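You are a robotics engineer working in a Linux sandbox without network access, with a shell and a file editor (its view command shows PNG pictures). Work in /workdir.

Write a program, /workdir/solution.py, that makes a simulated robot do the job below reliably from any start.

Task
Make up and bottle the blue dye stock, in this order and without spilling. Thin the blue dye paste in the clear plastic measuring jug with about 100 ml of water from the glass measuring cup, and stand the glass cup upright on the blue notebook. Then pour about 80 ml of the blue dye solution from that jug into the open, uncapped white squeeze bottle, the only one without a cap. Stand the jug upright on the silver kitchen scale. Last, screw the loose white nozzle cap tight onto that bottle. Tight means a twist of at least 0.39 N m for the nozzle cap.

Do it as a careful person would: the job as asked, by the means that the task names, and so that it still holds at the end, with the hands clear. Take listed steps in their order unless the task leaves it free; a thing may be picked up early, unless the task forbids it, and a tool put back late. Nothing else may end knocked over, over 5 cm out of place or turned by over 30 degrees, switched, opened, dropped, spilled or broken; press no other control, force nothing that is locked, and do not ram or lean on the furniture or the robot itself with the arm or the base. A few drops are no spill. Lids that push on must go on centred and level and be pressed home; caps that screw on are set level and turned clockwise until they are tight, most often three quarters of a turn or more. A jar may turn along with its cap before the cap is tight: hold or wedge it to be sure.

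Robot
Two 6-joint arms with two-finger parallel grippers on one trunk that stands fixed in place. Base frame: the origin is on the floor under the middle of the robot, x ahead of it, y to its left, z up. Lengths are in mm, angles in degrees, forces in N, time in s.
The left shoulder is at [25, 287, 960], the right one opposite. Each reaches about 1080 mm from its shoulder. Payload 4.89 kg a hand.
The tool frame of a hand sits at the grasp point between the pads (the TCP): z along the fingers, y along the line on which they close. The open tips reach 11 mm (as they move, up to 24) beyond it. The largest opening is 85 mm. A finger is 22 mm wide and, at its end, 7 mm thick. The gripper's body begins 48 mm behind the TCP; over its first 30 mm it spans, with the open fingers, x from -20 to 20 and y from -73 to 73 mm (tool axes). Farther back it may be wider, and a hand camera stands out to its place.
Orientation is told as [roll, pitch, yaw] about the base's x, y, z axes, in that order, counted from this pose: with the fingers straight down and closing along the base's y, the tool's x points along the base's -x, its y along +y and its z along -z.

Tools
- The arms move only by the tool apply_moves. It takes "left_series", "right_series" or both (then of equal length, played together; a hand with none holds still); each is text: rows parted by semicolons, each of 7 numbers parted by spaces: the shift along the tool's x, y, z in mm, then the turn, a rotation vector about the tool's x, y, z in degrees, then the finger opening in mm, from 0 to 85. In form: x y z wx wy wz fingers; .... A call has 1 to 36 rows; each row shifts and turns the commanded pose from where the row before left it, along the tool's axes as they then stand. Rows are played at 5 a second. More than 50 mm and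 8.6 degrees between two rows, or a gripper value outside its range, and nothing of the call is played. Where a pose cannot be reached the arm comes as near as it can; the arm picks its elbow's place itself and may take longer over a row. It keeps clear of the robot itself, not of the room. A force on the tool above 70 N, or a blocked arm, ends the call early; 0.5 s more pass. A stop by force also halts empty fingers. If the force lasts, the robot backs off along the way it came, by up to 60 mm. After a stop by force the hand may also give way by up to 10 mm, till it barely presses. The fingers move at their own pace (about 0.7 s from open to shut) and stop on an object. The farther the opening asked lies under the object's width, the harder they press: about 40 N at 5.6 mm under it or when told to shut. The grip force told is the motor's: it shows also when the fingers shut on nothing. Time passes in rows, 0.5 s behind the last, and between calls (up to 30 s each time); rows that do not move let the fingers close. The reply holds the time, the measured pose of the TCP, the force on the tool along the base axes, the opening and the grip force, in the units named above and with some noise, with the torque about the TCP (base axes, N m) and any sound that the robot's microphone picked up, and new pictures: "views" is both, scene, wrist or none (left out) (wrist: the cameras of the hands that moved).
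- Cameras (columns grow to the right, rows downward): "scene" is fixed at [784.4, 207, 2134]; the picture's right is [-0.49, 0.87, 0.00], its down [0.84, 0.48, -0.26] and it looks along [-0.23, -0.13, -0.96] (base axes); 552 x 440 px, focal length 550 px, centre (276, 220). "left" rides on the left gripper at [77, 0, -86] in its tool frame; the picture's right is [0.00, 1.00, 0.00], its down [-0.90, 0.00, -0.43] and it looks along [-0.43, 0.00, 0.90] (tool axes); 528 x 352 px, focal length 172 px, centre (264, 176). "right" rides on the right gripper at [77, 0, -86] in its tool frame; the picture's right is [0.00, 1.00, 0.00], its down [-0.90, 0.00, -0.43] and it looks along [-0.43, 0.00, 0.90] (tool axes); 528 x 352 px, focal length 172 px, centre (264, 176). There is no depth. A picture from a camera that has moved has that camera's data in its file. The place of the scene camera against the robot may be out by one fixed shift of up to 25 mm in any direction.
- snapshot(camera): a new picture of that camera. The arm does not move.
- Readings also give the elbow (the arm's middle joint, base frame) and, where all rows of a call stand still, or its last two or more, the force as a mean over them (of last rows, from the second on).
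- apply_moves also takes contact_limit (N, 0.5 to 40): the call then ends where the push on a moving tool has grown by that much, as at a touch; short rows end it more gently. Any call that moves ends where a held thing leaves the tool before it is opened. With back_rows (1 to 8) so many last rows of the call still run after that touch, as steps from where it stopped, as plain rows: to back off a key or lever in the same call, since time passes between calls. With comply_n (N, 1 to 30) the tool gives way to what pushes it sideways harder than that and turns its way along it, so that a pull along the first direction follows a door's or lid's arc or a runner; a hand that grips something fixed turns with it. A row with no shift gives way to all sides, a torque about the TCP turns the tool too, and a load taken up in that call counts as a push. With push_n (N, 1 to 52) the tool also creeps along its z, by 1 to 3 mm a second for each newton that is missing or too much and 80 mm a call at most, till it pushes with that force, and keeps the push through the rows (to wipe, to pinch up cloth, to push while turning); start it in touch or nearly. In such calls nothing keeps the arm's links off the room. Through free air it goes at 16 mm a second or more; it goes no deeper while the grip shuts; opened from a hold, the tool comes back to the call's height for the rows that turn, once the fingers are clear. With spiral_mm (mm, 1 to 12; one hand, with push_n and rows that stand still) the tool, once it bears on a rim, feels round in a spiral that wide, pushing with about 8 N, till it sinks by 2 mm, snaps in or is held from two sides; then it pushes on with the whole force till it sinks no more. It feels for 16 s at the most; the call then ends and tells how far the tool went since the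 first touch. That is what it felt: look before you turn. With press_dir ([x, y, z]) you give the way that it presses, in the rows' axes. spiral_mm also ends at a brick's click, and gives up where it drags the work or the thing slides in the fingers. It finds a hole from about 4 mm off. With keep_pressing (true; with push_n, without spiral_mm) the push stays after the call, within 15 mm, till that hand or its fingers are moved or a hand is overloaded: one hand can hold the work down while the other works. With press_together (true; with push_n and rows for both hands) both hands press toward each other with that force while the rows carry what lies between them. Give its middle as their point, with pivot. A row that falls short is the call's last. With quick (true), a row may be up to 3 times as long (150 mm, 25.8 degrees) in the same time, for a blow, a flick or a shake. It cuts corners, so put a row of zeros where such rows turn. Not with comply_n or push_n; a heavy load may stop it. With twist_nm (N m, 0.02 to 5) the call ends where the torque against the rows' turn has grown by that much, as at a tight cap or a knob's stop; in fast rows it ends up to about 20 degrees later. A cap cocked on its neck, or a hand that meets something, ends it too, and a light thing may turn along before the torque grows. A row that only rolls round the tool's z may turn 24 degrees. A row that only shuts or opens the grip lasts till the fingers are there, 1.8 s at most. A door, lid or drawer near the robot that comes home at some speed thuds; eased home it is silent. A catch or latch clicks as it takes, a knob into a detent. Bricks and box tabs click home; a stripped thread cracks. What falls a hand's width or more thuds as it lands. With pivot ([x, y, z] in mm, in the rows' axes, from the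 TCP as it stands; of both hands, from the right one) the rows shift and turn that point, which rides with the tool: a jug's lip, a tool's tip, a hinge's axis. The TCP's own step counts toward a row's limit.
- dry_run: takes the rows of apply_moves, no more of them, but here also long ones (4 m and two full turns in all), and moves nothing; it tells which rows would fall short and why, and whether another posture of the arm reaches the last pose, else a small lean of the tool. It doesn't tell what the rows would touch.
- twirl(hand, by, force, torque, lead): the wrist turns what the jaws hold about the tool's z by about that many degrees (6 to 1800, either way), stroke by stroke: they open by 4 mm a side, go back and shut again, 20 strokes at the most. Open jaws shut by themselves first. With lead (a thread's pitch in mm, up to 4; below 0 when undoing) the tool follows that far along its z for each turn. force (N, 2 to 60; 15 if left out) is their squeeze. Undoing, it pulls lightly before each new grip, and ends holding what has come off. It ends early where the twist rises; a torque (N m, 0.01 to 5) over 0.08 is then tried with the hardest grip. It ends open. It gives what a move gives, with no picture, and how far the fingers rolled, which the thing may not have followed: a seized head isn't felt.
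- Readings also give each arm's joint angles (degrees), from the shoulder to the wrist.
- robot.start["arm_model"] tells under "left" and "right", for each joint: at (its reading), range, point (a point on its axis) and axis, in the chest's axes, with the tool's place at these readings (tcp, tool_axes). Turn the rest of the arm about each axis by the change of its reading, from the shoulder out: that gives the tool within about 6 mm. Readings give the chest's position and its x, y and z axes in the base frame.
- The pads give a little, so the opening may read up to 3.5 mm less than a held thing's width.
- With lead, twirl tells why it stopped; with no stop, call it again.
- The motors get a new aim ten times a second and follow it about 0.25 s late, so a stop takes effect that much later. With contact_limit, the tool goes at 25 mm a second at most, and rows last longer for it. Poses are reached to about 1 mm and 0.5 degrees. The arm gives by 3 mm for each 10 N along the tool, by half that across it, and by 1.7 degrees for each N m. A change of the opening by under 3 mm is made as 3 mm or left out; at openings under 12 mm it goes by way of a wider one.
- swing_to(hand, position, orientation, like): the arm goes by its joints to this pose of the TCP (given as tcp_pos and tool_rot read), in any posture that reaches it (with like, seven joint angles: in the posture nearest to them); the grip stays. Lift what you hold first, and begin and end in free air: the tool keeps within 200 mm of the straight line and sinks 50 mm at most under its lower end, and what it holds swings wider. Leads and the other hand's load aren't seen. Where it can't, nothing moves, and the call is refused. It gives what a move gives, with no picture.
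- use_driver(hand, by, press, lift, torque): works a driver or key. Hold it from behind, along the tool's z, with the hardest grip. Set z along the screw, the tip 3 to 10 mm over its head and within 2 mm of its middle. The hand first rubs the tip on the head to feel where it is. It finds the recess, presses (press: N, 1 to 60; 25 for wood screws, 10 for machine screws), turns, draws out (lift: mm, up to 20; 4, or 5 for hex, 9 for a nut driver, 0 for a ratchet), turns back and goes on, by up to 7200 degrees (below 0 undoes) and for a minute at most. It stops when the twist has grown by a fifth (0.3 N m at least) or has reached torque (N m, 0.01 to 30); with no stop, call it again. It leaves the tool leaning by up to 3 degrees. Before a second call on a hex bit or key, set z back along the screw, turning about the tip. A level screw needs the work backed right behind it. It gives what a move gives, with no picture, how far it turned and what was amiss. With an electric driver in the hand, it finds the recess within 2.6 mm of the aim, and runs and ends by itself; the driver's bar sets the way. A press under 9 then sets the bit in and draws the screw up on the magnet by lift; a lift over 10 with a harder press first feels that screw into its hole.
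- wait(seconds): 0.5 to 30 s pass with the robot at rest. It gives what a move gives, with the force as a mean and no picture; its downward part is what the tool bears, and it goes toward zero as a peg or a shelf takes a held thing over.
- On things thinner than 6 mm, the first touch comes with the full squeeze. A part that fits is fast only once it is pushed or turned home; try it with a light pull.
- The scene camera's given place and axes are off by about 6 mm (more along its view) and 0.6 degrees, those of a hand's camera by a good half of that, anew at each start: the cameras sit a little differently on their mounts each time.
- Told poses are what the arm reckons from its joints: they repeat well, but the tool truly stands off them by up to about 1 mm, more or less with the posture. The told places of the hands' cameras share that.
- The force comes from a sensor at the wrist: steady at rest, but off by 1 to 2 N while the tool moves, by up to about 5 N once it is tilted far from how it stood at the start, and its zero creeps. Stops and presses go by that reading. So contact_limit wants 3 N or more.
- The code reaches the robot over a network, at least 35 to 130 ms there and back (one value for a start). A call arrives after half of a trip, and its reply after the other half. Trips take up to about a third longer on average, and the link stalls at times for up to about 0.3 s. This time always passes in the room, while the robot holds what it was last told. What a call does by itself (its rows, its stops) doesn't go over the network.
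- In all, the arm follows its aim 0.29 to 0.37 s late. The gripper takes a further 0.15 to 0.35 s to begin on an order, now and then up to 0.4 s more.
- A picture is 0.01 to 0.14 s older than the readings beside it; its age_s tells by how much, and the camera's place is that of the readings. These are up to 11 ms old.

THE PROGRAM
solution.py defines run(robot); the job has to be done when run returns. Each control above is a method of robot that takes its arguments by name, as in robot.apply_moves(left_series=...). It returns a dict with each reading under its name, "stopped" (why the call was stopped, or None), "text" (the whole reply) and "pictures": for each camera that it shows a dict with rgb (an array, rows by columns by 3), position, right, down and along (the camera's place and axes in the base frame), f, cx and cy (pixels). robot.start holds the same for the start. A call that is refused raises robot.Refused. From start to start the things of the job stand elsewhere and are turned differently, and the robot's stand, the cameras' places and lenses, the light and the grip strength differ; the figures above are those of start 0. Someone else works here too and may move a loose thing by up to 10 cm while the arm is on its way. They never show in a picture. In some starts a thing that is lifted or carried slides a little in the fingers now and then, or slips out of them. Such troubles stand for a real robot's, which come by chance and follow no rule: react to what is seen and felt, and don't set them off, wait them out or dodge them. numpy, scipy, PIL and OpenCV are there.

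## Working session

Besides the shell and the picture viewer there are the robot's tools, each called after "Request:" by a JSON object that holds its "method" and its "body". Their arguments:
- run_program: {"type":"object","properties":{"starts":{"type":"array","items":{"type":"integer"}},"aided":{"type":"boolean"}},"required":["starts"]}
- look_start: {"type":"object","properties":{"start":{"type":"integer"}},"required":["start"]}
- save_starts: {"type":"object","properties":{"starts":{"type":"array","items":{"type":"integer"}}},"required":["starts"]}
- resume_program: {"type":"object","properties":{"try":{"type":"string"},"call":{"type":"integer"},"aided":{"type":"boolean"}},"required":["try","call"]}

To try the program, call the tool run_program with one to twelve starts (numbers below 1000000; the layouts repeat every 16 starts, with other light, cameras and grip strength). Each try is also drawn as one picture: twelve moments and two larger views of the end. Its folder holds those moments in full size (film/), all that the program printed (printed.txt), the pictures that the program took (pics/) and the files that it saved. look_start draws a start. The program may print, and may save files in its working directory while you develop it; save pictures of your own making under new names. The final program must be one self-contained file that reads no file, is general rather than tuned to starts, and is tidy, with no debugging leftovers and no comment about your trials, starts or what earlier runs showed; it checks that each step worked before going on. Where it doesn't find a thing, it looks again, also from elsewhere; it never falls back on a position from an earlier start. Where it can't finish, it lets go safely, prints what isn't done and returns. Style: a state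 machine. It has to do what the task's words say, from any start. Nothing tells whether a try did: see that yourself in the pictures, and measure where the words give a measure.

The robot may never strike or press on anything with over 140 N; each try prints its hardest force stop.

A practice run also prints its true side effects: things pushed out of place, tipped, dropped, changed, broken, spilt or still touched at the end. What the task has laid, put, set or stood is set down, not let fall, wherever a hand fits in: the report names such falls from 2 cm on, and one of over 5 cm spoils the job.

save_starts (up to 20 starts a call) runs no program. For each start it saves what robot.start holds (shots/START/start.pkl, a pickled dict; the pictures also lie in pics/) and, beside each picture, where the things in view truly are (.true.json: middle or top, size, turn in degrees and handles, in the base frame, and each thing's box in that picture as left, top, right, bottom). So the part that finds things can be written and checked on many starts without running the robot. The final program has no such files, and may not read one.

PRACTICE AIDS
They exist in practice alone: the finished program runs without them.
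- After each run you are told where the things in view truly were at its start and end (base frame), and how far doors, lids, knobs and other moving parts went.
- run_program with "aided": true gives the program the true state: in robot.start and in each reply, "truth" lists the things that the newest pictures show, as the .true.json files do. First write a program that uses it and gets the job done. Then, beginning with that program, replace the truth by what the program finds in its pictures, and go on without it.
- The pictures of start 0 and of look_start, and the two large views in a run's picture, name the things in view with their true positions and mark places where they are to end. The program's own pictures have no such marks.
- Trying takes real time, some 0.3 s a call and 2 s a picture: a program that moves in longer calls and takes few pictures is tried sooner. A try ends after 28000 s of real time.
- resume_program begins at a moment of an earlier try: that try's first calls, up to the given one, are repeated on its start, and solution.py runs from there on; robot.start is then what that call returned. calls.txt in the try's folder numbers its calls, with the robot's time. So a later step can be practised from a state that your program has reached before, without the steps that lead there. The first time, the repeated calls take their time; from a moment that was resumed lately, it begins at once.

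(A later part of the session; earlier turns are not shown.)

```bash
cd /workdir && cat src/c_task.py
```

```text
# ---------------------------------------------------------------- the work cell

POSTS = {
    "cup": lambda pose: vessel_posts(CUP, pose),
    "jug": lambda pose: vessel_posts(JUG, pose),
    "bottle": bottle_posts,
    "cap": lambda pose: [post(pose[:3, 3], CAP_RADIUS, pose[2, 3] + CAP_HEIGHT)],
    "notebook": lambda pose: [],
    "scale": lambda pose: [],
}
TOPS = {"cup": CUP.height, "jug": JUG.height, "bottle": BOTTLE_HEIGHT, "cap": CAP_HEIGHT,
        "notebook": NOTEBOOK_HEIGHT, "scale": SCALE_HEIGHT}
NOTHING = np.array([[0.0, 0.0, -1e4, 0.0]])     # a sphere that is in nobody's way
# Overviews for the left hand (the right one mirrors them): x, y, height, yaw and lean of the tool.
OVERVIEWS = ([(660, 420, 1260, 0, 6), (700, 400, 1240, -90, 8), (740, 120, 1230, 0, -4)],
             [(560, 520, 1230, 0, 0), (780, 220, 1210, -45, 0), (620, 140, 1230, 0, 20)])


def viewpoints(target, sights, distances, leans=(0, 20), rolls=range(0, 360, 30)):
    """Tool poses from which the hand's camera has a target in the free part of its picture, along
    sights (heading and dip).  The later a distance or lean stands in its list, the higher its cost."""
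    poses, costs = [], []
    for sight, (i, distance), (j, lean) in itertools.product(sights, enumerate(distances), enumerate(leans)):
        aim = shift(*target) @ turn("z", sight[0]) @ turn("y", 90 + sight[1]) @ shift(0, 0, -distance)
        mount = turn("y", lean) @ shift(*-CAMERA)
        poses += [aim @ turn("z", roll) @ mount for roll in rolls]
        costs += [25.0 * i + 8.0 * j] * len(rolls)
    return np.array(poses), np.array(costs)


def cheapest(choices, costs, what):
    """The possible choices, the cheapest first."""
    ranked = [choices[i] for i in np.argsort(costs) if np.isfinite(costs[i])]
    if not ranked:
        raise Trouble(f"no way to {what}")
    return ranked


class Cell:
    """The robot, and what it knows of the things around it."""

    def __init__(self, robot):
        self.robot, self.readings = robot, dict(robot.start)
        self.arms = {hand: Arm(self, hand) for hand in HANDS}
        self.mounts = {hand: inv(self.arms[hand].pose) @ Picture(robot.start["pictures"][hand]).pose for hand in HANDS}
        self.things = {}    # the poses of the things of the job that are not in a hand
        self.others = []    # posts for all other things

    def call(self, method, **arguments):
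        try:
            reply = getattr(self.robot, method)(**arguments)
        except self.robot.Refused as refusal:
            raise Trouble(f"{method} was refused: {refusal}") from None
        self.readings.update(reply)
        return reply

    def obstacles(self, ignore=()):
        return self.others + [p for name, pose in self.things.items() if name not in ignore for p in POSTS[name](pose)]

    def holder(self, name):
        return next((arm for arm in self.arms.values() if arm.load and arm.load.name == name), None)

    def picture(self, arm):
        shot = self.call("snapshot", camera=arm.hand)["pictures"][arm.hand]
        return Picture(shot, arm.pose @ self.mounts[arm.hand])

    def overview(self, arm, views):
        """Pictures of the counter from high above it."""
        side, pictures = 1 if arm.hand == "left" else -1, []
        for x, y, z, yaw, lean in views:
            arm.travel([standing(x, side * y, side * yaw, z) @ turn("y", lean) @ DOWN], floor=COUNTER + CAPPED_HEIGHT + 50)
            pictures.append(self.picture(arm))
        arm.park()
        return pictures

    def spot(self, name, arm, reach=130.0):
        """Look for a thing near where it is believed to be; returns how far off that belief was,
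        or None where the thing is not seen."""
        pose = FINDERS[name](self.picture(arm), self.things[name], reach)
        if pose is None:
            return None
        moved, self.things[name] = apart(pose, self.things[name]), pose
        return moved

    def confirm(self, name, arm, tolerance):
        """Check that a thing is still where it was; returns how far it is off."""
        moved = self.spot(name, arm)
        if moved is None or moved > tolerance:
            raise Trouble(f"the {name} is not where it was seen")
        return moved

    def hover(self, arm, name, distances):
        """Bring the hand's camera straight above a thing."""
        poses, costs = viewpoints(place(self.things[name], (0, 0, TOPS[name])), [(0, 90)], distances)
        costs += arm.strain(poses, floor=COUNTER + CAPPED_HEIGHT - 60) + arm.effort(poses)
        arm.travel(cheapest(poses, costs, f"look at the {name}")[:8])

    def inspect(self, name, arm):
        """Find out exactly where a thing stands, from close above it."""
        close, far = (130, 165, 200, 240, 290), (280, 240, 200)
        for _ in range(4):
            self.hover(arm, name, close)
            moved = self.spot(name, arm)
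            if moved is None:
                self.hover(arm, name, far)
                if self.spot(name, arm, 200) is None:
                    break
            elif moved < 20:
                return self.things[name]
        raise Trouble(f"the {name} is not found")

    def regauge(self, arm):
        """See how the thing lies in the hand now."""
        self.picture(arm)


# ---------------------------------------------------------------- ways to hold things

def grasp_along(point, yaw, dip, roll=0.0):
    """The tool at a point, its fingers along a heading and dipped; with no roll, the camera is below."""
    return shift(*point) @ turn("z", yaw) @ turn("y", 90 + dip) @ turn("z", roll)


def cap_grasp(yaw, lean):
    """Fingers around the cap's skirt, their tips just clear of what the cap stands on."""
    height = fingertip(2 * CAP_RADIUS) * math.cos(math.radians(lean)) + 11 * math.sin(math.radians(abs(lean))) + 1.5
    return standing(0, 0, yaw, CAP_SKIRT / 2) @ turn("y", lean) @ shift(0, 0, height - CAP_SKIRT / 2) @ DOWN


JUG_TOP_COST = 500
STRAP = shift(-88.5, 0, 62) @ turn("y", 2.8)      # the middle of the upright part of the jug's handle
CUP_SPHERES, JUG_SPHERES = vessel_spheres(CUP), vessel_spheres(JUG)
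# For each thing its loads, each with a cost.  The cup is held by its wall from above, the jug by
# its handle from above or from the side.
LOADS = {
    "cup": [(abs(skew) * 0.8, Load("cup", CUP_SPHERES, standing(0, 0, side + skew, 68) @ DOWN, 78.5, 85))
            for skew in range(-48, 49, 12) for side in (0, 180)],
    "jug": [(JUG_TOP_COST, Load("jug", JUG_SPHERES, standing(-79, 0, 180, 100) @ DOWN, 22.8, 50))]
    + [(abs(dip - 30), Load("jug", JUG_SPHERES, STRAP @ grasp_along((0, 0, 0), side, dip, 180) @ shift(0, 0, -14), 6.0, 22))
       for dip in (15, 30, 45) for side in (90, -90)],
    "cap": [(3 * abs(lean), Load("cap", CAP_SPHERES, cap_grasp(yaw, lean), 2 * CAP_RADIUS, 58))
            for lean in (0, 8, -8, 15, -15, 22, -22) for yaw in range(0, 360, 15)],
}
APPROACH = 45.0     # the fingers come in on a thing from so far back


def spots_on(centre, load):
    """Tool poses that stand a load upright on a point, turned every way."""
    return np.array([shift(*centre) @ turn("z", yaw) @ load.grasp for yaw in range(0, 360, 15)])


# ---------------------------------------------------------------- pouring

class Pour:
    """One pouring step, and the account of how much has run over."""

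    def __init__(self, source, vessel, target, volume, mouth, back, edge, tilts, content, sight):
        self.source, self.vessel, self.target, self.volume = source, vessel, target, volume
        self.mouth = mouth      # the height of the lip's path, in the target's frame
        self.back = back        # how far the lip stays before the middle of the target's mouth
        self.edge = edge        # the radius of that mouth
        self.tilts = tilts      # from a tilt at which nothing runs yet to one that empties the vessel
        self.content = content  # reads the volume in the target from a picture
        self.sight = sight      # from where to watch: height looked at, dips and distances
        self.base = None        # what the target held before
        self.stock = None       # what the source held before, once that is known
        self.poured = 0.0

    def pose(self, target, angle, tilt):
        """The vessel as it pours along a heading, its lip as low as the near edge of the mouth allows."""
        vessel = self.vessel
        lean = min(math.radians(tilt) + math.atan2(vessel.lip - vessel.foot, vessel.height), math.pi / 2)
        lip = place(target, (0, 0, self.mouth + (self.edge - self.back) / math.tan(lean))) - self.back * heading(angle)
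        return shift(*lip) @ turn("z", angle) @ turn("y", tilt) @ shift(-vessel.lip, 0, -vessel.height)

    def yield_at(self, tilt):
        """ml for each degree of tilt."""
        return max(1.5, (holds(self.vessel, tilt - 1) - holds(self.vessel, tilt + 3)) / 4)

    def next_tilt(self, tilt):
        """A tilt that lets a part of the missing volume run out."""
        room = 0 if self.stock is None else holds(self.vessel, tilt) - (self.stock - self.poured) - 20
        drain = max(room, 0) + np.clip(0.7 * (self.volume - self.poured), 3, 22)
        return min(tilt + min(drain / self.yield_at(tilt), 8), self.tilts[-1])

    def account(self, seen, before, tilt):
        """Take a reading of the target where it fits with what the vessel can have given since the
        tilt before; go by the vessel's shape where it does not."""
        most = self.poured + max(0.0, holds(self.vessel, before) - holds(self.vessel, tilt))
        least = self.poured if self.stock is None else max(self.poured, self.stock - holds(self.vessel, tilt))
        if seen is not None and least - 30 < seen - self.base < most + 20:
            self.poured = max(self.poured, seen - self.base)
            if self.poured > 15:
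                self.stock = self.poured + holds(self.vessel, tilt)
        else:
            self.poured = least


# ---------------------------------------------------------------- the job

Step = namedtuple("Step", "words thing state pour rest")


class Job:
    """The state machine.  Each state does one step, checks it, and returns the next state."""

    def __init__(self, robot):
        self.cell = Cell(robot)
        self.things, self.arms = self.cell.things, list(self.cell.arms.values())
        self.water = Pour("cup", CUP, "jug", WATER_ML, JUG.height + 14, 25, JUG.rim + 4, (22, 42, 62, 82),
                          jug_content, (45, (40, 28, 52), (220, 270, 320)))
        self.dye = Pour("jug", JUG, "bottle", DYE_ML, BOTTLE_HEIGHT + 6, 7, NECK_RADIUS, (46, 57, 67, 77),
                        bottle_content, (95, (15, 25, 35), (230, 280, 330)))
        self.steps = [
            Step("thin the paste with water", "cup", self.pour, self.water, "notebook"),
            Step("stand the glass cup on the notebook", "cup", self.stand, None, "notebook"),
            Step("pour the dye into the bottle", "jug", self.pour, self.dye, "scale"),
            Step("stand the jug on the scale", "jug", self.stand, None, "scale"),
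            Step("set the cap on the bottle", "cap", self.seat_cap, None, "bottle"),
            Step("screw the cap tight", None, self.tighten_cap, None, None)]
        self.origins = {}       # where each thing was picked up

    def run(self):
        state, failures = self.survey, Counter()
        while state:
            try:
                state = state()
            except Trouble as trouble:
                print(f"{state.__name__}: {trouble}")
                failures[len(self.steps)] += 1
                state = self.recover if failures[len(self.steps)] < 6 else self.give_up

    # -- weighing the options

    def top_of(self, name):
        return place(self.things[name], (0, 0, TOPS[name]))

    def pour_costs(self, arm, load, pour):
        """Headings, and for each the cost of pouring that way."""
        angles, target = np.arange(-180, 180, 10), self.things[pour.target]
        poses = np.array([pour.pose(target, angle, tilt) @ load.grasp for angle in angles for tilt in pour.tilts])
        costs = arm.strain(poses, load=load, ignore=(load.name, pour.target), avoid=NOTHING)
        costs[gap_to_posts(*arm.body(poses, load=load), POSTS[pour.target](target)) < 0] = np.inf
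        joints = np.nan_to_num(posture(arm.hand, poses)[0]).reshape(len(angles), len(pour.tilts), 6)
        smooth = np.abs(np.diff(joints, axis=1)).max((1, 2)) < 60
        return angles, np.where(smooth, costs.reshape(len(angles), -1).max(1), np.inf)

    def spot_costs(self, arm, load, centre, rest):
        """Tool poses that set a load down on a point, and the cost of each."""
        spots = spots_on(centre, load)
        room = dict(load=load, opening=load.opening, ignore=(load.name, rest), floor=COUNTER - 15, avoid=NOTHING)
        ways = (spots, raised(spots, 45), spots @ shift(0, 0, -70))
        return spots, np.max([arm.strain(way, **room) for way in ways], axis=0)

    def load_cost(self, arm, load, step):
        """The cost of taking a thing in a certain way and doing with it what is left to do."""
        grasp = self.things[load.name] @ load.grasp
        way = np.array([grasp, grasp @ shift(0, 0, -APPROACH), raised(grasp, CLUTTER)])
        cost = arm.strain(way, opening=load.opening, ignore=(load.name,), floor=COUNTER - 25, avoid=NOTHING).max()
        if not np.isfinite(cost):
            return cost
        cost += arm.effort(way[:1])[0] / 2
        resting = self.spot_costs(arm, load, self.top_of(step.rest), step.rest)[1].min()
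        if step.pour:   # a hand that can pour but does not reach the resting place leaves that to the other
            return cost + self.pour_costs(arm, load, step.pour)[1].min() + min(resting, 120)
        return cost + resting

    # -- handling

    def take(self, arm, load):
        """Move in on a thing, grip it and lift it clear of the low things around it."""
        name = load.name
        if arm.order != load.opening:
            arm.grip(load.opening)
        for _ in range(3):
            arm.travel([self.things[name] @ load.grasp @ shift(0, 0, -APPROACH)], floor=COUNTER + 10)
            if self.cell.confirm(name, arm, 25) < 5:
                break
        goal = self.things[name] @ load.grasp
        if arm.gaps(line(arm.pose, goal), ignore=(name,), floor=COUNTER - 25).min() < 1:
            raise Trouble(f"no room for the fingers at the {name}")
        arm.settle(goal @ shift(0, 0, -APPROACH))
        arm.spread = load.opening
        if arm.move(goal, GENTLE, touch=4):
            raise Trouble(f"the fingers met something on the way to the {name}")
        arm.grip(0)
        if abs(arm.opening - load.width) > 4:
            raise Trouble(f"the fingers did not close on the {name}")
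        arm.load = load._replace(width=arm.opening)
        self.origins[name] = self.things.pop(name)
        arm.move(raised(goal, CLUTTER + 5), GENTLE)
        self.cell.regauge(arm)

    def carry(self, arm, centre, rest):
        """Bring the load upright above a point, turned as it suits the arm."""
        spots, costs = self.spot_costs(arm, arm.load, centre, rest)
        spots = cheapest(spots, costs + arm.effort(spots), f"set the {arm.load.name} down")
        arm.travel([raised(spot, CLUTTER + 5) for spot in spots[:10]])

    def set_down(self, arm, centre):
        """Lower the load on a point until it stands, and let go."""
        name, yaw = arm.load.name, yaw_of(arm.held_pose)
        for height in (30, 12):
            arm.move(raised(shift(*centre) @ turn("z", yaw) @ arm.load.grasp, height), GENTLE)
            self.cell.regauge(arm)
        goal = shift(*centre) @ turn("z", yaw) @ arm.load.grasp
        if not (arm.move(raised(goal, 8), (3, 1.5), touch=4) or arm.move(raised(goal, -10), (2, 1), touch=4)):
            raise Trouble(f"the {name} does not come to stand")
        arm.let_go()
        self.things[name] = standing(*self.things[name][:2, 3], yaw, centre[2])

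    def put_back(self, arm):
        centre = self.origins[arm.load.name][:3, 3]
        self.carry(arm, centre, None)
        self.set_down(arm, centre)

    def tilt_back(self, arm, pour):
        """Turn a pouring vessel about its lip until nothing runs, and lift it off the mouth."""
        lip = shift(pour.vessel.lip, 0, pour.vessel.height)
        about, angle = arm.held_pose @ lip, tilt_of(arm.held_pose) - pour.tilts[0]
        if angle > 0:
            arm.follow(np.array([raised(about @ turn("y", -angle * t), 22 * t) @ inv(lip) @ arm.load.grasp
                                 for t in np.linspace(0, 1, 8)[1:]]), (10, 3.5))
            arm.move(raised(arm.pose, 15), CARRY)

    def take_post(self, watcher, pour, angle, ready, swept):
        """Bring the free hand's camera to where it sees the target from the side of the pour, out of
        the way of the arm that pours."""
        height, dips, distances = pour.sight
        target, worker = place(self.things[pour.target], (0, 0, height)), watcher.other
        offs = list(itertools.product((90, -90, 70, -70, 110, -110, 50, -50, 130, -130, 25, -25), range(len(dips))))
        poses, costs = viewpoints(target, [(angle + 180 + off, dips[k]) for off, k in offs], distances,
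                                  rolls=range(0, 360, 45))
        costs += np.repeat([abs(abs(off) - 90) / 2 + 10 * k for off, k in offs], len(poses) // len(offs))
        lines = target + np.linspace(0.3, 1, 12)[:, None] * (poses[:, :3, :3] @ CAMERA + poses[:, :3, 3] - target)[:, None]
        costs[gap_to_posts(lines, 25.0, self.cell.obstacles((pour.target, "cap"))) < 0] += 60
        costs[gap_to_spheres(lines, 10.0, swept) < 0] += 100
        costs += watcher.strain(poses, avoid=np.vstack([swept, worker.spheres()])) + watcher.effort(poses)
        watcher.travel(pose for pose in cheapest(poses, costs, f"watch the {pour.target}")[:20]
                       if worker.plan(ready, avoid=watcher.spheres(pose[None])) is not None)

    def hold_bottle(self, arm):
        """Grip the bottle from the side, below its shoulder."""
        grips, costs = [], []
        for yaw, dip, height in itertools.product(range(-180, 180, 10), (35, 25, 45), (85, 70, 100)):
            grips.append(grasp_along(place(self.things["bottle"], (0, 0, height)), yaw, dip))
            costs.append(abs(dip - 35) / 2 + abs(height - 85) / 3)
        grips, back = np.array(grips), shift(0, 0, -80)
        turning = arm.other.spheres(spots_on(self.top_of("bottle"), LOADS["cap"][0][1])[::2])
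        room = dict(ignore=("bottle", "cap"), floor=COUNTER + 20, avoid=turning)
        costs += np.maximum(arm.strain(grips, **room), arm.strain(grips @ back, **room)) + arm.effort(grips)
        grip = arm.travel([grip @ back for grip in cheapest(grips, costs, "hold the bottle")[:20]],
                          floor=COUNTER + 20) @ inv(back)
        before = self.things["bottle"]
        self.cell.confirm("bottle", arm, 8)
        grip[:3, 3] += (self.things["bottle"] - before)[:3, 3] @ grip[:3, 1] * grip[:3, 1]
        self.things["bottle"] = standing(*grip[:2, 3])
        arm.settle(grip @ back)
        arm.spread = 85
        if arm.move(grip, GENTLE, touch=4):
            raise Trouble("the fingers met something on the way to the bottle")
        arm.grip(2 * BOTTLE_RADIUS - 9)
        if abs(arm.opening - 2 * BOTTLE_RADIUS) > 5:
            raise Trouble("the fingers did not close on the bottle")

    def free_hands(self):
        """Take the hands that hold nothing out of the way, the higher one first."""
        idle = sorted((arm for arm in self.arms if not arm.load), key=lambda arm: -arm.pose[2, 3])
        for arm in idle:
            if arm.spread:
                arm.let_go()
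        for arm in idle:
            arm.park()

    # -- states

    def survey(self):
        self.cell.survey()
        return self.choose

    def choose(self):
        if not self.steps:
            return self.finish
        step = self.steps[0]
        return self.fetch if step.thing and not self.cell.holder(step.thing) else step.state

    def fetch(self):
        """Pick up the thing that the next step needs, in the way that suits what is to come."""
        step = self.steps[0]
        near, far = self.arms if self.things[step.thing][1, 3] > 0 else self.arms[::-1]
        far.park()
        self.cell.inspect(step.thing, near)
        options = [(arm, load) for arm in (near, far) for _, load in LOADS[step.thing]]
        costs = [extra + cost + self.load_cost(arm, load, step)
                 for arm, extra in ((near, 0), (far, 30)) for cost, load in LOADS[step.thing]]
        arm, load = cheapest(options, costs, f"take the {step.thing}")[0]
        arm.other.park()
        self.take(arm, load)
        return self.choose

    def pour(self):
        """Tilt the vessel over its target step by step, while the other hand's camera reads the level."""
        cell, pour = self.cell, self.steps[0].pour
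        arm = cell.holder(pour.source)
        watcher, tilt = arm.other, pour.tilts[0]
        target = cell.inspect(pour.target, watcher)

        def at(tilt):
            return pour.pose(target, angle, tilt) @ arm.load.grasp

        angles, costs = self.pour_costs(arm, arm.load, pour)
        costs += arm.effort(np.array([pour.pose(target, angle, tilt) @ arm.load.grasp for angle in angles])) / 2
        for angle in cheapest(angles, costs, f"pour into the {pour.target}")[:8]:
            ready = raised(at(tilt - 4), 25)
            if arm.plan(ready, avoid=NOTHING) is not None:
                break
        else:
            raise Trouble(f"no clear way to the {pour.target}")
        self.take_post(watcher, pour, angle, ready, arm.spheres(np.array([ready] + [at(t) for t in pour.tilts])))
        cell.confirm(pour.target, watcher, 12)
        arm.travel([ready])
        cell.confirm(pour.target, watcher, 4)
        self.things[pour.target] = target
        if pour.base is None:
            pour.base = pour.content(cell.picture(watcher), target)
        if pour.base is None:
            raise Trouble(f"the level in the {pour.target} is not seen")
        cell.regauge(arm)
        arm.move(at(tilt), GENTLE)
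        while pour.poured < pour.volume - 2 and tilt < pour.tilts[-1]:
            cell.regauge(arm)
            before, tilt = tilt, pour.next_tilt(tilt)
            arm.follow(np.array([at(t) for t in np.linspace(before, tilt, 4)[1:]]), (4, min(1, 3 / pour.yield_at(tilt))))
            cell.call("wait", seconds=1.5)
            pour.account(pour.content(cell.picture(watcher), target), before, tilt)
        self.tilt_back(arm, pour)
        if abs(pour.poured - pour.volume) > 0.15 * pour.volume:
            print(f"{pour.poured:.0f} ml went into the {pour.target} instead of {pour.volume:.0f} ml")
        if pour is self.water:
            self.dye.stock = PASTE_ML + pour.poured
        self.steps.pop(0)
        watcher.park()
        return self.choose

    def stand(self):
        """Stand the held vessel in the middle of its resting place."""
        cell, step = self.cell, self.steps[0]
        arm = cell.holder(step.thing)
        if not np.isfinite(self.spot_costs(arm, arm.load, self.top_of(step.rest), step.rest)[1]).any():
            self.put_back(arm)
            return self.choose
        self.carry(arm, self.top_of(step.rest), step.rest)
        cell.confirm(step.rest, arm, 20)
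        self.set_down(arm, self.top_of(step.rest))
        if apart(cell.inspect(step.thing, arm), self.things[step.rest]) > 45:
            raise Trouble(f"the {step.thing} does not stand in the middle of the {step.rest}")
        self.steps.pop(0)
        return self.choose

    def seat_cap(self):
        """With the bottle held by the other hand, lower the cap level on its neck."""
        cell = self.cell
        arm = self.turner = cell.holder("cap")
        arm.park()
        cell.inspect("bottle", arm.other)
        self.hold_bottle(arm.other)
        self.carry(arm, self.top_of("bottle") + 15 * UP, "bottle")
        cell.confirm("bottle", arm, 8)
        cell.regauge(arm)
        seat = shift(*self.top_of("bottle")) @ turn("z", yaw_of(arm.held_pose)) @ arm.load.grasp
        arm.move(raised(seat, 8), GENTLE)
        arm.settle(raised(seat, 8), 0.3)
        if not arm.move(raised(seat, -12), (1, 1), touch=4):
            raise Trouble("the cap does not meet the neck")
        self.things["cap"], arm.load = arm.held_pose, None
        arm.grip(arm.spread)
        self.steps.pop(0)
        return self.choose

    def tighten_cap(self):
        """Turn the cap clockwise, a few strokes at a time, until the twist has risen."""
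        cell, arm = self.cell, self.turner
        around = shift(*self.top_of("bottle") + 14.5 * UP) @ DOWN
        turned = 0.0
        while turned < 1000:
            arm.settle(around @ turn("z", step_between(around, arm.pose)[5]))
            arm.roll_to(70)
            reply = cell.call("twirl", hand=arm.hand, by=140, force=15, torque=CAP_TORQUE, lead=3.2)
            arm.grip(arm.spread)
            turned += reply["fingers rolled"]
            if "rose" in (reply["stopped"] or "") and reply["fingers rolled"] < 30:
                break
        else:
            raise Trouble("the cap does not get tight")
        self.steps.pop(0)
        return self.choose

    def finish(self):
        self.free_hands()
        print("done")

    def recover(self):
        """Get into a safe state from which the step can be tried again."""
        pour = self.steps[0].pour if self.steps else None
        if pour and self.cell.holder(pour.source):
            self.tilt_back(self.cell.holder(pour.source), pour)
        self.free_hands()
        return self.choose if self.things else self.survey

    def give_up(self):
        """Put down what is held, withdraw, and tell what is not done."""
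        try:
            self.recover()
            for arm in self.arms:
                if arm.load:
                    self.put_back(arm)
            self.free_hands()
        except Trouble as trouble:
            print(f"withdrawing: {trouble}")
        print("not done:", "; ".join(step.words for step in self.steps) or "clearing the hands")


def run(robot):
    Job(robot).run()
```

```bash
cd /workdir && for f in logger aided fake lg d data rg calib sv; do echo "=== $f"; cat dev/$f.py; done; cat dev/fk.sh; cat /tmp/raw.py /tmp/ov.py; ls runs
```

```text
=== logger


# ---- dev overlay: logging
import pickle, sys, time, traceback
_LOG = open('log.txt', 'w')
def log(*a):
    print(*[np.round(x, 1) if isinstance(x, (np.ndarray, float)) else x for x in a], file=_LOG, flush=True)
class _Truth:
    NAMES = {'glass measuring cup': 'cup', 'plastic measuring jug': 'jug', 'notebook': 'notebook', 'kitchen scale pan': 'scale'}
    def __init__(s): s.seen = {}; s.fresh = set()
    def update(s, things, clock):
        s.fresh = set()
        for t in things:
            n = s.NAMES.get(t['name'])
            if t['name'] in ('squeeze bottle', 'nozzle cap'):
                n = 'bottle' if t['name'] == 'squeeze bottle' else 'cap'
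                if 'jug' not in s.seen: continue
                if not hasattr(s, 'off'): s.off = np.array(s.seen['jug']['centre'][:2]) - (565, -61)
                if min(norm(t['centre'][:2] - s.off - p) for p in ((902, -31), (917, 86), (907, 269), (964, 171), (978, 62))) < 12 or t['centre'][0] - s.off[0] > 930: continue
            if n and n not in s.fresh:
                s.seen[n] = t; s.fresh.add(n)
    def pose(s, n):
        t = s.seen[n]
        if n == 'scale': return standing(*t['top'][:2], t['yaw'] + 90)
        d = {'cup': 12.2, 'jug': 17.5}.get(n, 0) * heading(t['yaw'])
        return standing(t['centre'][0] + d[0], t['centre'][1] + d[1], t['yaw'], t['foot_top_z'][0])
TRUTH = _Truth()
_call, _picture, _init, _plan = Cell.call, Cell.picture, Cell.__init__, Arm.plan
_N = Counter()
def _state():
    f = sys._getframe(); names = []
    while f.f_code.co_name != 'run': names.append(f.f_code.co_name); f = f.f_back
    return [n for n in names if not n.startswith('_') and n not in ('picture', 'call')][::-1]
def _init2(self, robot):
    if 'left_tcp_pos' not in robot.start or 'pictures' not in robot.start or len(robot.start['pictures']) < 3: log('odd start', list(robot.start))
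    _init(self, robot); TRUTH.update(robot.start.get('truth', []), 0)
_LAST = {}
def _watch(self):
    held = {a.load.name: a for a in self.arms.values() if a.load}
    for n in TRUTH.fresh:
        t = TRUTH.seen[n]
        if n in held:
            a = held[n]; h = a.held_pose
            c = place(h, {'cup': (-12.2, 0, 43), 'jug': (-17.5, 0, 56), 'cap': (0, 0, 17), 'bottle': (0, 0, 81)}[n])
            v = np.r_[(t['centre'] - c) @ h[:3, :3], t['tilt'] - tilt_of(h)]; k = n + ' held'
            if norm(v - _LAST.get(k, 0)) > 2.5:
                log('  HELD call', _N['call'], n, 'err', v, 'tilt', tilt_of(h), 'z', h[2, 3], 'w', a.opening, 'F', a.reading('wrist_force'), list(a.reading('wrist_torque'))); _LAST[k] = v
            _LAST.pop(n, None)
        else:
            v = np.r_[t.get('centre', t.get('top')), t.get('tilt', 0)]; _LAST.pop(n + ' held', None)
            if n in _LAST and norm(v - _LAST[n]) > 2.5: log('  MOVED call', _N['call'], '/'.join(_state()), n, _LAST[n], '->', v, t['yaw'])
            if n not in _LAST or norm(v - _LAST[n]) > 2.5: _LAST[n] = v
def _call2(self, method, **kw):
    r = _call(self, method, **kw); _N['call'] += 1
    if 'truth' in r: TRUTH.update(r['truth'], 0); _watch(self)
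    st = _state()
    st = st or ['?']
    if st[0] != _N['state']: _N['state'] = st[0]; log('==', st[0], 'call', _N['call'], 't', self.readings['clock'], 'cpu', time.process_time())
    sound = [l for l in r['text'].split('\n') if 'sound' in l.lower()]
    if r['stopped'] or sound: log('  call', _N['call'], '/'.join(st), (r['stopped'] or '')[:110], sound, *[self.arms[h].pose[:3, 3] for h in HANDS])
    if method == 'twirl': log('  twirl', r.get('fingers rolled'), r.get('strokes'), *[self.arms[h].pose[:3, 3] for h in HANDS])
    if 'grip' in st and max(self.readings[h + '_finger_force'] for h in HANDS) > 5: log('  grip', *[(self.readings[h + '_grip_width'], self.readings[h + '_finger_force']) for h in HANDS])
    return r
def _picture2(self, arm):
    p = _picture(self, arm); _N['pic'] += 1; cam = arm.hand
    shot = dict(self.readings['pictures'][cam]); name = f"{_N['pic']:03d}_{cam}_{'-'.join(_state())}"
    rec = dict(shot=shot, pose=p.pose, cam=cam, truth={k: dict(v) for k, v in TRUTH.seen.items()}, fresh=set(TRUTH.fresh), all=self.readings.get('truth'),
               things=dict(self.things), tools={h: a.pose for h, a in self.arms.items()}, openings={h: a.opening for h, a in self.arms.items()},
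               loads={h: a.load and (a.load.name, a.load.grasp) for h, a in self.arms.items()}, clock=self.readings['clock'], call=_N['call'])
    pickle.dump(rec, open(name + '.pkl', 'wb'))
    return p
def _plan2(self, goal, *a, **kw):
    t = time.process_time(); r = _plan(self, goal, *a, **kw); t = time.process_time() - t
    if r is None or t > 2: log('  plan', self.hand, goal[:3, 3], 'none' if r is None else len(r), 'cpu', t)
    return r
Cell.call, Cell.picture, Cell.__init__, Arm.plan = _call2, _picture2, _init2, _plan2
_run = run
def run(robot):
    try: _run(robot)
    except Exception: log(traceback.format_exc()); print('CRASH')
    log('end cpu', time.process_time(), 'calls', _N['call'], 'pics', _N['pic'])

_account, _take, _print, _stand = Pour.account, Job.take, print, Job.set_down
def _account2(self, seen, before, tilt):
    _account(self, seen, before, tilt); log('  pour', self.target, 'tilt', float(tilt), 'seen', seen and seen - self.base, 'poured', float(self.poured), 'stock', self.stock)
def _take2(self, arm, load):
    log('  take', arm.hand, load.name, [i for i, (c, l) in enumerate(LOADS[load.name]) if l is load]); _take(self, arm, load)
def _stand2(self, arm, centre):
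    _stand(self, arm, centre)
    if 'jug' in self.things and apart(self.things['jug'], self.things['scale']) < 60:
        self.cell.robot.wait(seconds=1); r = self.cell.robot.snapshot(camera='scene'); pickle.dump(dict(shot=r['pictures']['scene'], scale=self.things['scale']), open('scale.pkl', 'wb'))
def print(*a, **k):
    _print(*a, **k)
    if 'file' not in k: log('PRINT', *a)
Pour.account, Job.take, Job.set_down = _account2, _take2, _stand2
=== aided


# ---- dev overlay: truth in place of vision
def _spot(self, name, arm, reach=0):
    self.picture(arm)
    pose = TRUTH.pose(name)
    if name in ('bottle', 'cap'): pose = standing(*pose[:2, 3], z=pose[2, 3])
    if name == 'notebook': pose[2, 3] = COUNTER
    moved, self.things[name] = apart(pose, self.things[name]), pose
    if moved > 2: log('  spot', name, moved)
    return moved
def _survey(self):
    for arm in self.arms.values(): self.overview(arm, OVERVIEWS[0])
    jug = np.array(TRUTH.seen['jug']['centre'][:2]) - (565, -61)
    TRUTH.seen.setdefault('cap', dict(centre=[790 + jug[0], 130 + jug[1], 917], yaw=0, tilt=0, foot_top_z=[900, 934]))
    for name in POSTS:
        self.things[name] = TRUTH.pose(name)
    for p in ((902, -31), (917, 86), (907, 269), (964, 171), (978, 62)):
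        self.others += bottle_posts(standing(*(jug + p)), CAPPED_HEIGHT)
    for p in ((802, 300), (826, 377), (851, 479), (829, 525)):
        self.others.append(post(jug + p, 21, COUNTER + 58))
Cell.spot, Cell.survey = _spot, _survey
=== fake
"""kinematic stand-in for the robot: tests planning only. usage: fake.py starts [seed for moved things]"""
import sys, os, pickle, json, copy, io, contextlib, time
import numpy as np
src=''.join(open('/workdir/'+f).read() for f in ('src/a_core.py','src/b_vision.py','src/c_task.py'))
exec(compile(src,'sol','exec'))
open('/tmp/sol_fake.py','w').write(src)
NAMES={'glass measuring cup':'cup','plastic measuring jug':'jug','notebook':'notebook','kitchen scale pan':'scale','squeeze bottle':'bottle'}
def layout(s):
    T={}
    for t in json.load(open(f'/workdir/shots/{s}/pics/000_scene.true.json'))['things']:
        n=NAMES.get(t['name'])
        if not n: continue
        if n=='scale': T[n]=standing(*t['top'][:2],0)
        else: T[n]=standing(*(np.array(t['centre'][:2])+{'cup':12.2,'jug':17.5}.get(n,0)*heading(t['yaw'])[:2]),t['yaw'])
        if n=='jug': off=np.array(t['centre'][:2])-(565,-61)
    T['cap']=standing(*(off+(790,130))); O=[]
    for p in ((902,-31),(917,86),(907,269),(964,171),(978,62)): O+=bottle_posts(standing(*(off+p)),CAPPED_HEIGHT)
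    for p in ((802,300),(826,377),(851,479),(829,525)): O.append(post(off+p,21,COUNTER+58))
    return T,O,off
def disturb(T,O,off,rng):
    R={'cup':50,'jug':58,'bottle':28,'cap':21,'notebook':105,'scale':110}
    n=rng.choice(['cup','jug','bottle','cap'])
    for _ in range(500):
        p=shift(*(rng.uniform(40,100)*heading(rng.uniform(0,360))))@T[n]@turn('z',rng.uniform(-30,30))
        if p[0,3]<off[0]+505+40: continue
        if all(apart(p,T[k])>R[n]+R[k] for k in T if k!=n) and all(norm(p[:2,3]-o[:2])>R[n]+o[2]+3 for o in O):
            T[n]=p; return n
class Fake:
    class Refused(Exception): pass
    def __init__(s,start):
        s.start=pickle.load(open(f'/workdir/shots/{start}/start.pkl','rb')); s.r={k:v for k,v in s.start.items() if k!='pictures'}; s.rows=0; s.calls=0; s.mingap=(99,None)
    def put(s,h,T):
        s.r[h+'_tcp_pos']=T[:3,3]; s.r[h+'_tool_rot']=Rotation.from_matrix((T@inv(DOWN))[:3,:3]).as_euler('xyz',degrees=True)
        s.r[h+'_joint angles']=np.insert(posture(h,T[None])[0][0],2,0)
    def apply_moves(s,contact_limit=None,**kw):
        h='left' if 'left_series' in kw else 'right'; a=s.cell.arms[h]; T=a.pose; stopped=None
        rows=np.array([r.split() for r in kw[h+'_series'].split(';')],float); assert len(rows)<=36
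        for r in rows:
            T=T@nudge(r); s.rows+=1
            if slack(posture(h,T[None])[0])[0]<-3: print('   UNREACHABLE',h,T[:3,3].round(),posture(h,T[None])[0].round())
            if contact_limit and a.load:
                z=(T@inv(a.load.grasp))[2,3]
                if z<(900 if apart(T@inv(a.load.grasp),s.job.origins[a.load.name])<3 else {'cup':913,'jug':918,'cap':1057}[a.load.name]): stopped='touch'; break
        s.calls+=1; s.put(h,T); o=rows[-1,6]
        s.r[h+'_grip_width']=49.7 if o==42 else o if o else a.load.width if a.load else {85:78.5,50:22.8,22:6,58:37.7}[a.spread]
        return dict(s.r,stopped=stopped)
    def snapshot(s,camera): return dict(pictures=s.start['pictures'],stopped=None)
    def wait(s,seconds): return dict(s.r,stopped=None)
    def twirl(s,**kw): return dict(s.r,**{'fingers rolled':10},stopped='the twist at the wrist rose to the torque asked for')
def attempt(start,seed=None,verbose=False):
    T,O,off=layout(start); moved=disturb(T,O,off,np.random.default_rng(seed*16+start)) if seed is not None else None
    def survey(self):
        for a in self.arms.values(): self.overview(a,OVERVIEWS[0]+(OVERVIEWS[1] if start==0 else []))
        self.things.update(T); self.others+=O
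    Cell.survey=survey; Cell.spot=lambda self,name,arm,reach=0: 0.0; Cell.regauge=lambda self,arm: 0
    r=Fake(start); job=Job(r); r.cell=job.cell; r.job=job; job.water.stock=165; job.water.content=job.dye.content=lambda p,t: None; job.water.base=job.dye.base=0; t=time.process_time()
    if os.path.exists('/workdir/dev/fake_hooks.py'): exec(open('/workdir/dev/fake_hooks.py').read(),globals(),dict(job=job,r=r))
    take=job.take
    def take2(arm,load): print('[',arm.hand[0],load.name,[i for i,(c,l) in enumerate(LOADS[load.name]) if l is load][0],end=']'); take(arm,load)
    job.take=take2
    out=io.StringIO()
    with contextlib.redirect_stdout(out): job.run()
    print(start,seed,moved,moved and T[moved][:2,3].round(),'rows',r.rows,'calls',r.calls,'cpu',round(time.process_time()-t,1),out.getvalue().strip().replace('\n',' | ')[:400],flush=True)
if __name__=='__main__':
    for seed in (eval(sys.argv[2]) if len(sys.argv)>2 else [None]):
        for s in eval(sys.argv[1]): attempt(s,seed)
=== lg
import sys,re,glob
for r in sys.argv[1:]:
  for d in sorted(glob.glob('/workdir/runs/'+r)):
    print('#####',d.split('/')[-1]); row=[]
    for l in open(d+'/log.txt'):
        l=l.rstrip()
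        m=re.match(r'  pour (\w+) tilt (\S+) seen (\S+) poured (\S+)',l)
        if m: row.append(f"{m[2]}:{m[3].split('.')[0]}"+('' if m[3]==m[4] else f"({m[4].split('.')[0]})")); continue
        if row: print('    ',' '.join(row)); row=[]
        if l.startswith(('==','  grip','  take')) or 'set_down/move' in l: continue
        if l.startswith('  twirl'): print(' ',l.split('[')[0].strip(),end=''); continue
        l=re.sub(r' F \[.*','',l); l=re.sub(r'stopped in row \d+ |the force on the tool changed by as much as was asked|; the commanded pose now \w*|/move/follow/play| +(?= )','',l)
        print(l[:170])
=== d
import sys, pickle, glob, os
import numpy as np
np.set_printoptions(precision=1,suppress=True,linewidth=190)
exec(compile(''.join(open('/workdir/src/'+f).read() for f in ('a_core.py','b_vision.py')),'sol','exec'))
MOUNTS=pickle.load(open('/workdir/dev/mounts.pkl','rb')) if os.path.exists('/workdir/dev/mounts.pkl') else {}
def rec(f):
    d=pickle.load(open(f,'rb')); d['pic']=Picture(d['shot'],d['tools'][d['cam']]@MOUNTS[f.split('/')[-2],d['cam']] if (f.split('/')[-2],d['cam']) in MOUNTS else d['pose']); d['pic'].rgb=np.float32(d['shot']['rgb']); d['run']=f.split('/')[-2]; d['tag']=f.split('/')[-2].replace('_start',':')[1:]+':'+f.split('/')[-1][:3]; return d
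def true(d,n):
    t=d['truth'][n]
    if n=='scale': return standing(*t['top'][:2],t['yaw']+90)
    o={'cup':12.2,'jug':17.5}.get(n,0)*heading(t['yaw'])
    return standing(t['centre'][0]+o[0],t['centre'][1]+o[1],t['yaw'],t['foot_top_z'][0])
def flat(p,o,ex,ey,xr,yr,res,img=None):
    xs=np.arange(xr[0],xr[1],res); ys=np.arange(yr[1],yr[0],-res)
    uv=p.project(vec(*o)+xs[None,:,None]*vec(*ex)+ys[:,None,None]*vec(*ey)).astype(np.float32)
    return cv2.remap(np.ascontiguousarray(p.rgb[:,:,::-1]) if img is None else img,uv[...,0],uv[...,1],cv2.INTER_CUBIC).clip(0,255).astype(np.uint8)
def upright(p,o,xr,yr,res,img=None):
    v=o-p.eye; a=math.degrees(math.atan2(v[1],v[0])); return flat(p,o,heading(a-90),(0,0,1),xr,yr,res,img)
def label(im,t):
    im=np.ascontiguousarray(im if im.ndim==3 else np.dstack([im]*3)); cv2.putText(im,t,(2,11),0,0.38,(0,255,255),1); return im
def tile(ims,cols,out='/workdir/dev/a.png'):
    H=max(i.shape[0] for i in ims);W=max(i.shape[1] for i in ims)
    ims=[cv2.copyMakeBorder(i,0,H-i.shape[0],0,W-i.shape[1],0) for i in ims]
    while len(ims)%cols: ims.append(np.zeros_like(ims[0]))
    cv2.imwrite(out,np.vstack([np.hstack(ims[i:i+cols]) for i in range(0,len(ims),cols)]))
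def files(pat): return sorted(f for p in pat.split() for f in glob.glob('/workdir/runs/'+p))
_W={}
def world(run):
    """start poses of all things in a run (aided runs)"""
    if run not in _W:
        F=sorted(glob.glob(f'/workdir/runs/{run}/[0-9]*.pkl')); W={}
        for f in F:
            d=pickle.load(open(f,'rb'))
            for n in d['truth']:
                if n not in W: W[n]=true(d,n)
            if len(W)==6: break
        for n in W: W[n][2,3]=COUNTER
        _W[run]=W
    return _W[run]
def truth_of(d,n,f=''):
    T=world(d['run'])[n] if 'overview' in f or n not in d['truth'] else true(d,n)
    if n=='notebook': T[2,3]=COUNTER
    return T
=== data
import sys; sys.path.insert(0,'/workdir/dev')
from d import *
def hand_mask(d):
    p=d['pic']
    for h in HANDS:
        T=d['tools'][h]; S=hand_spheres(d['openings'][h]); C=place(T,S[:,:3]); R=S[:,3]
        if d['loads'][h]:
            n,g=d['loads'][h]; L={'cup':vessel_spheres(CUP),'jug':vessel_spheres(JUG),'cap':CAP_SPHERES}[n]
        if h!=d['cam']:
            C=np.vstack([C,posture(h,T[None])[1][0]]); R=np.r_[R,ARM_RADII]
        p.hide(C,R)
def cases(name,pat='00[7-9]*/[0-9]*.pkl 01*/[0-9]*.pkl',kinds=None):
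    for f in files(pat):
        k=f.split('_')[-1][:-4] if False else f.split('/')[-1].split('_',2)[2][:-4]
        if kinds and not any(x in k for x in kinds): continue
        d=pickle.load(open(f,'rb'))
        if any(l and l[0]==name for l in d['loads'].values()): continue
        if 'overview' not in k and name not in d['fresh']: continue
        if 'overview' not in k and 'regauge' in k: continue
        yield f,k

def relevant(c):
    k,n=c['kind'],c['name']
    if 'overview' in k: return True
    if 'inspect' in k or k=='stand_jug': return c['dip']>(82 if n not in('notebook','scale') else 60) and c['dist']<420
    if n=='cup': return k in('take_cup-take','fetch-take-confirm') and c['dist']<200
    if n=='cap': return k in('take_cap-take','fetch-take-confirm') and c['dist']<200
    if n=='jug': return k in('take_jug-take','fetch-take-confirm','pour-confirm') and c['dist']<290
    if n=='bottle': return k in('pour-confirm','seat_cap-hold_bottle-confirm') and c['dist']<290 and abs(c['uv'][0]-264)<50
    return k=='stand-confirm'
=== rg
import sys,time; sys.path.insert(0,'/workdir/dev')
from data import *
CEN={'cup':(-12.2,0,43),'jug':(-17.5,0,56),'cap':(0,0,17)}
def fit(p,name,tool,grasp):
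    def score(poses): return likeness([p],HELD[name],poses@inv(grasp))
    return climb(score,tool,SPREAD,STIFF)
HELD=IN_HAND; GAIN=float(os.environ.get('G',0.1)); LEAST=0.3
name=sys.argv[2]; ims=[]; R=[]
for r in files(sys.argv[1]):
    g=None; rows=[]
    for f in sorted(glob.glob(r+'/*regauge.pkl')):
        d=rec(f); L=d['loads'][d['cam']]
        if not L or L[0]!=name: continue
        if 'take' in f or g is None: g=L[1]
        hand_mask(d); p=d['pic']; tool=d['tools'][d['cam']]
        s0=likeness([p],HELD[name],(tool@inv(g))[None])[0]
        g2,s=slipped(p,name,tool,g); H=tool@inv(g2)
        if s>s0+GAIN and s>LEAST: g=inv(H)@tool
        H=tool@inv(g); t=d['truth'][name]; H0=tool@inv(L[1])
        e=np.r_[(t['centre']-place(H,CEN[name]))@H[:3,:3],t['tilt']-tilt_of(H)]; e0=np.r_[(t['centre']-place(H0,CEN[name]))@H0[:3,:3],t['tilt']-tilt_of(H0)]
        if name in d['fresh']: R.append((*e,*e0,s)); 
        rows.append((d['tag'],tilt_of(H),s0,s,e,e0,name in d['fresh']))
        im=cv2.resize(d['shot']['rgb'][:,:,::-1],None,fx=1.5,fy=1.5,interpolation=cv2.INTER_CUBIC)
        for cu in HELD[name]:
            for u in p.project(place(H@turn('z',facing(p,H)*cu.faces),cu.points)): cv2.circle(im,(int(1.5*u[0]+.75),int(1.5*u[1]+.75)),1,(0,255,0),-1)
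        u=(1.5*p.project(place(H,(0,0,CEN[name][2]*1.6)))).astype(int); x=np.clip(u[0]-150,0,792-300); y=np.clip(u[1]-150,0,528-300); ims.append(label(im[y:y+300,x:x+300].copy(),d['tag']+' %.2f'%s))
    for row in rows:
        if len(sys.argv)>3 or (row[6] and (norm(row[4][:3])>3.5 or abs(row[4][3])>3)): print('%s tilt %.0f s0 %.2f s %.2f'%row[:4],*row[4:])
R=np.array(R); print(len(R),'rms after',np.sqrt((R[:,:4]**2).mean(0)),'mean',R[:,:4].mean(0),'before',np.sqrt((R[:,4:8]**2).mean(0)),'score',np.percentile(R[:,8],[0,10,50]).round(2).tolist())
tile([ims[i] for i in np.unique(np.linspace(0,len(ims)-1,15).astype(int))],5,os.environ.get('O','/workdir/dev/a.png'))
=== calib
import sys,time; sys.path.insert(0,'/workdir/dev')
from d import *
M=dict(MOUNTS)
for r in files(sys.argv[1]):
    for h in HANDS:
        D=[rec(f) for f in sorted(glob.glob(f'{r}/[0-9]*_{h}_*.pkl')) if 'overview' in f or 'inspect' in f]
        D=[d for d in D if d['openings'][h]>84]
        if not D: continue
        t=time.time(); m=true_mount([d['pic'] for d in D]); t=time.time()-t; M[r.split('/')[-1],h]=m
        out=[]
        for n in (3,4):
            m3=true_mount([d['pic'] for d in D[:n]]); P=np.array([[0,0,0],[50,0,150.]])
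            out.append((place(m@inv(m3),P)-P).ravel())
        print(r[-9:],h[0],len(D),step_between(NOMINAL_MOUNT,m).round(2),'told',step_between(inv(D[0]['tools'][h])@D[0]['pose'],m)[:3],*out)
pickle.dump(M,open('/workdir/dev/mounts.pkl','wb')); print(t)
=== sv
import sys,time; sys.path.insert(0,'/workdir/dev')
from data import *
for r in files(sys.argv[1]):
    F=sorted(glob.glob(r+'/*overview*.pkl'))[:6]
    if not F: continue
    D=[rec(f) for f in F]
    for d in D: hand_mask(d)
    P=[d['pic'] for d in D]; W=world(r.split('/')[-1]); out=[]; t=time.time()
    for n in (sys.argv[2].split() if len(sys.argv)>2 else LOOKS):
        look=LOOKS[n]; S=sightings(P,look,grid((730,50,COUNTER),(260,640),look.step+2),4)
        k=[i for i,s in enumerate(S) if apart(s[1],W[n])<10]; b=[s for s in S if apart(s[1],W[n])>=10]
        y=wrap(yaw_of(S[k[0]][1])-yaw_of(W[n])) if k and look.yaws else 0
        out.append(f"{n[:3]} {'%.2f'%S[k[0]][0] if k else 'MISS(%.2f)'%likeness(P,look.curves,W[n][None])[0]}/{b[0][0]:.2f}"+(f' e{apart(S[k[0]][1],W[n]):.0f} y{y:.0f}' if k else '')+(f' RANK{k[0]} {(b[0][1]-W["cap"])[:2,3]+(790,130)}' if not k or k[0] else ''))
    print(r.split('/')[-1],' | '.join(out),'t%.0f'%(time.time()-t),flush=True)
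#!/bin/sh
cd /workdir; export OMP_NUM_THREADS=1 OPENBLAS_NUM_THREADS=1
timeout 560 python3 dev/fake.py 'range(0,8)' $1 > /tmp/f1.txt 2>&1 &
timeout 560 python3 dev/fake.py 'range(8,16)' $1 > /tmp/f2.txt 2>&1; wait; cat /tmp/f1.txt /tmp/f2.txt | cut -c1-${2:-230}
import sys; sys.path.insert(0,'/workdir/dev')
from d import *
ims=[]
for tag in sys.argv[2:]:
    r,s,n=tag.split(':'); f=files(f'0{r}_start{s}/{n}*')[0]; d=pickle.load(open(f,'rb')); ims.append(label(d['shot']['rgb'][:,:,::-1].copy(),tag+' '+f.split('_')[-1][:-4][-25:]))
tile(ims,int(sys.argv[1]))
import sys; sys.path.insert(0,'/workdir/dev')
from d import *
F=files(sys.argv[1]); ims=[]
for f in F[:int(sys.argv[2]) if len(sys.argv)>2 else 6]:
    d=rec(f); ims.append(label(d['shot']['rgb'][:,:,::-1].copy(),d['tag']+' '+d['cam']))
tile(ims,3)
002_start0
003_start0
003_start1
003_start2
004_start0
005_start0
006_start0
007_start0
007_start1
007_start10
007_start15
007_start16
007_start7
008_start1
008_start17
008_start23
008_start26
008_start31
008_start32
008_start33
008_start39
008_start42
008_start47
009_start12
009_start2
010_start13
010_start23
010_start28
010_start3
010_start39
010_start4
010_start58
010_start6
```

```bash
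cd /workdir && export OMP_NUM_THREADS=1 OPENBLAS_NUM_THREADS=1 && cp dev/mounts.pkl dev/mounts_old.pkl && time python3 dev/calib.py '010_* 009_*' 2>&1 | cut -c1-200
```

```text
9_start12 l 7 [-0.  -1.7  3.9 -0.  -0.1  0.3] told [ 0.2 -2.9  5.5] [ 0.   0.1 -0.  -0.2 -0.4  0. ] [-0.1 -0.  -0.  -0.2  0.   0. ]
9_start12 r 5 [ 0.7  1.3  4.8 -0.1  0.3 -0.2] told [0.8 1.1 4.3] [-0.1 -0.1  0.1  0.2 -0.1  0. ] [-0.1 -0.   0.1  0.  -0.1  0. ]
09_start2 l 7 [ 3.1 -0.5 -3.8 -0.1 -0.1 -0. ] told [ 3.5 -1.6 -2.1] [ 0.   0.1 -0.1 -0.2  0.2 -0. ] [ 0.1  0.  -0.1 -0.2 -0.1 -0. ]
09_start2 r 5 [-2.6 -1.3  0.7 -0.2  0.4  0.1] told [-2.6 -1.   0.3] [ 0.1  0.  -0.1 -0.1 -0.2 -0. ] [ 0.   0.  -0.  -0.2 -0.   0. ]
0_start13 l 11 [ 3.   0.9  0.9 -0.2 -0.2 -0.1] told [ 3.3 -0.1  2.3] [ 0.   0.  -0.  -0.1  0.3  0. ] [ 0.  -0.1 -0.  -0.2 -0.1  0. ]
0_start13 r 6 [ 1.5 -1.   4.4 -0.3 -0.1 -0.1] told [ 1.2 -0.8  4.5] [ 0.1 -0.1 -0.2 -0.4 -0.3 -0. ] [ 0.1 -0.  -0.1 -0.1 -0.1 -0.1]
0_start23 l 7 [-0.5  0.  -6.8 -0.1  0.  -0.2] told [-0.6 -0.6 -6.3] [-0.  -0.1 -0.1 -0.3  0.3 -0. ] [ 0.2 -0.  -0.1  0.2  0.2 -0.1]
0_start23 r 6 [ 0.2 -0.   7.9 -0.2 -0.1  0. ] told [0.1 0.4 7.5] [ 0.1 -0.  -0.1 -0.3 -0.1 -0. ] [ 0.1 -0.  -0.1 -0.  -0.1 -0. ]
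0_start28 l 7 [-1.5  0.5 -5.6 -0.2  0.  -0. ] told [-1.5 -0.8 -4.4] [-0.1  0.   0.   0.   0.4 -0. ] [-0.1  0.   0.1 -0.1  0.3  0.1]
0_start28 r 11 [-0.7  0.9  4.2 -0.1 -0.1  0. ] told [-0.8  0.6  3.9] [-0.2 -0.   0.2  0.1  0.   0.1] [-0.2 -0.   0.2  0.   0.1  0.1]
10_start3 l 7 [-3.4  3.1  1.3 -0.1 -0.1  0.4] told [-3.2  2.1  2.3] [ 0.  -0.  -0.  -0.2  0.   0.1] [ 0.2 -0.  -0.1  0.2  0.1 -0.1]
10_start3 r 6 [-3.5  1.6  3.8 -0.1 -0.4 -0.1] told [-3.4  1.4  3.6] [ 0.1 -0.1  0.1  0.8 -0.5 -0.1] [ 0.  -0.   0.1  0.5 -0.3 -0. ]
0_start39 l 7 [ 2.7  0.4  5.  -0.4  0.   0.1] told [ 2.9 -0.9  6.8] [-0.3  0.2 -0.1 -1.3  0.6  0.2] [-0.   0.  -0.1 -0.3 -0.   0. ]
0_start39 r 11 [ 0.1 -4.2 -7.4 -0.  -0.3 -0.5] told [ 0.2 -4.3 -7.6] [ 1.1 -0.7 -0.7  1.1 -2.9 -0.7] [ 1.1 -0.6 -0.7  1.3 -2.8 -0.8]
10_start4 l 7 [ 0.2 -0.5 -1.5  0.2  0.  -0. ] told [-0.1 -1.5  0.2] [-0.  -0.  -0.  -0.2 -0.   0. ] [ 0.1 -0.1 -0.1  0.1 -0.1 -0. ]
10_start4 r 9 [ 2.5  4.  -6.7 -0.3 -0.2  0.2] told [ 2.2  4.  -7.1] [-0.2 -0.2  0.2 -0.3 -0.7  0.2] [ 0.1  0.   0.1  0.6  0.2 -0.1]
0_start58 l 7 [ 1.1  0.1 -1.1  0.1  0.1  0. ] told [ 1.  -1.3  0.3] [-0.1 -0.   0.1  0.1  0.   0. ] [-0.1 -0.   0.1  0.2 -0.3  0. ]
0_start58 r 6 [ 0.3 -3.4  0.9 -0.4  0.   0.2] told [ 0.4 -3.4  0.6] [ 0.2  0.1 -0.2 -0.  -0.  -0.1] [ 0.   0.1 -0.   0.1 -0.1 -0. ]
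10_start6 l 7 [-1.4 -0.2 -0.9  0.   0.4  0.1] told [-1.7 -0.7  0.6] [ 0.3 -0.1  0.1  1.   0.8 -0.2] [ 0.4 -0.1  0.1  1.4  0.5 -0.3]
10_start6 r 6 [-4.3  1.8 -2.5 -0.1 -0.   0.1] told [-4.6  1.5 -2.5] [ 0.1  0.  -0.1 -0.   0.2 -0.1] [ 0.1  0.  -0.1  0.1  0.2 -0.1]
0.3125314712524414
real	0m21.931s
user	0m20.944s
sys	0m0.468s
```

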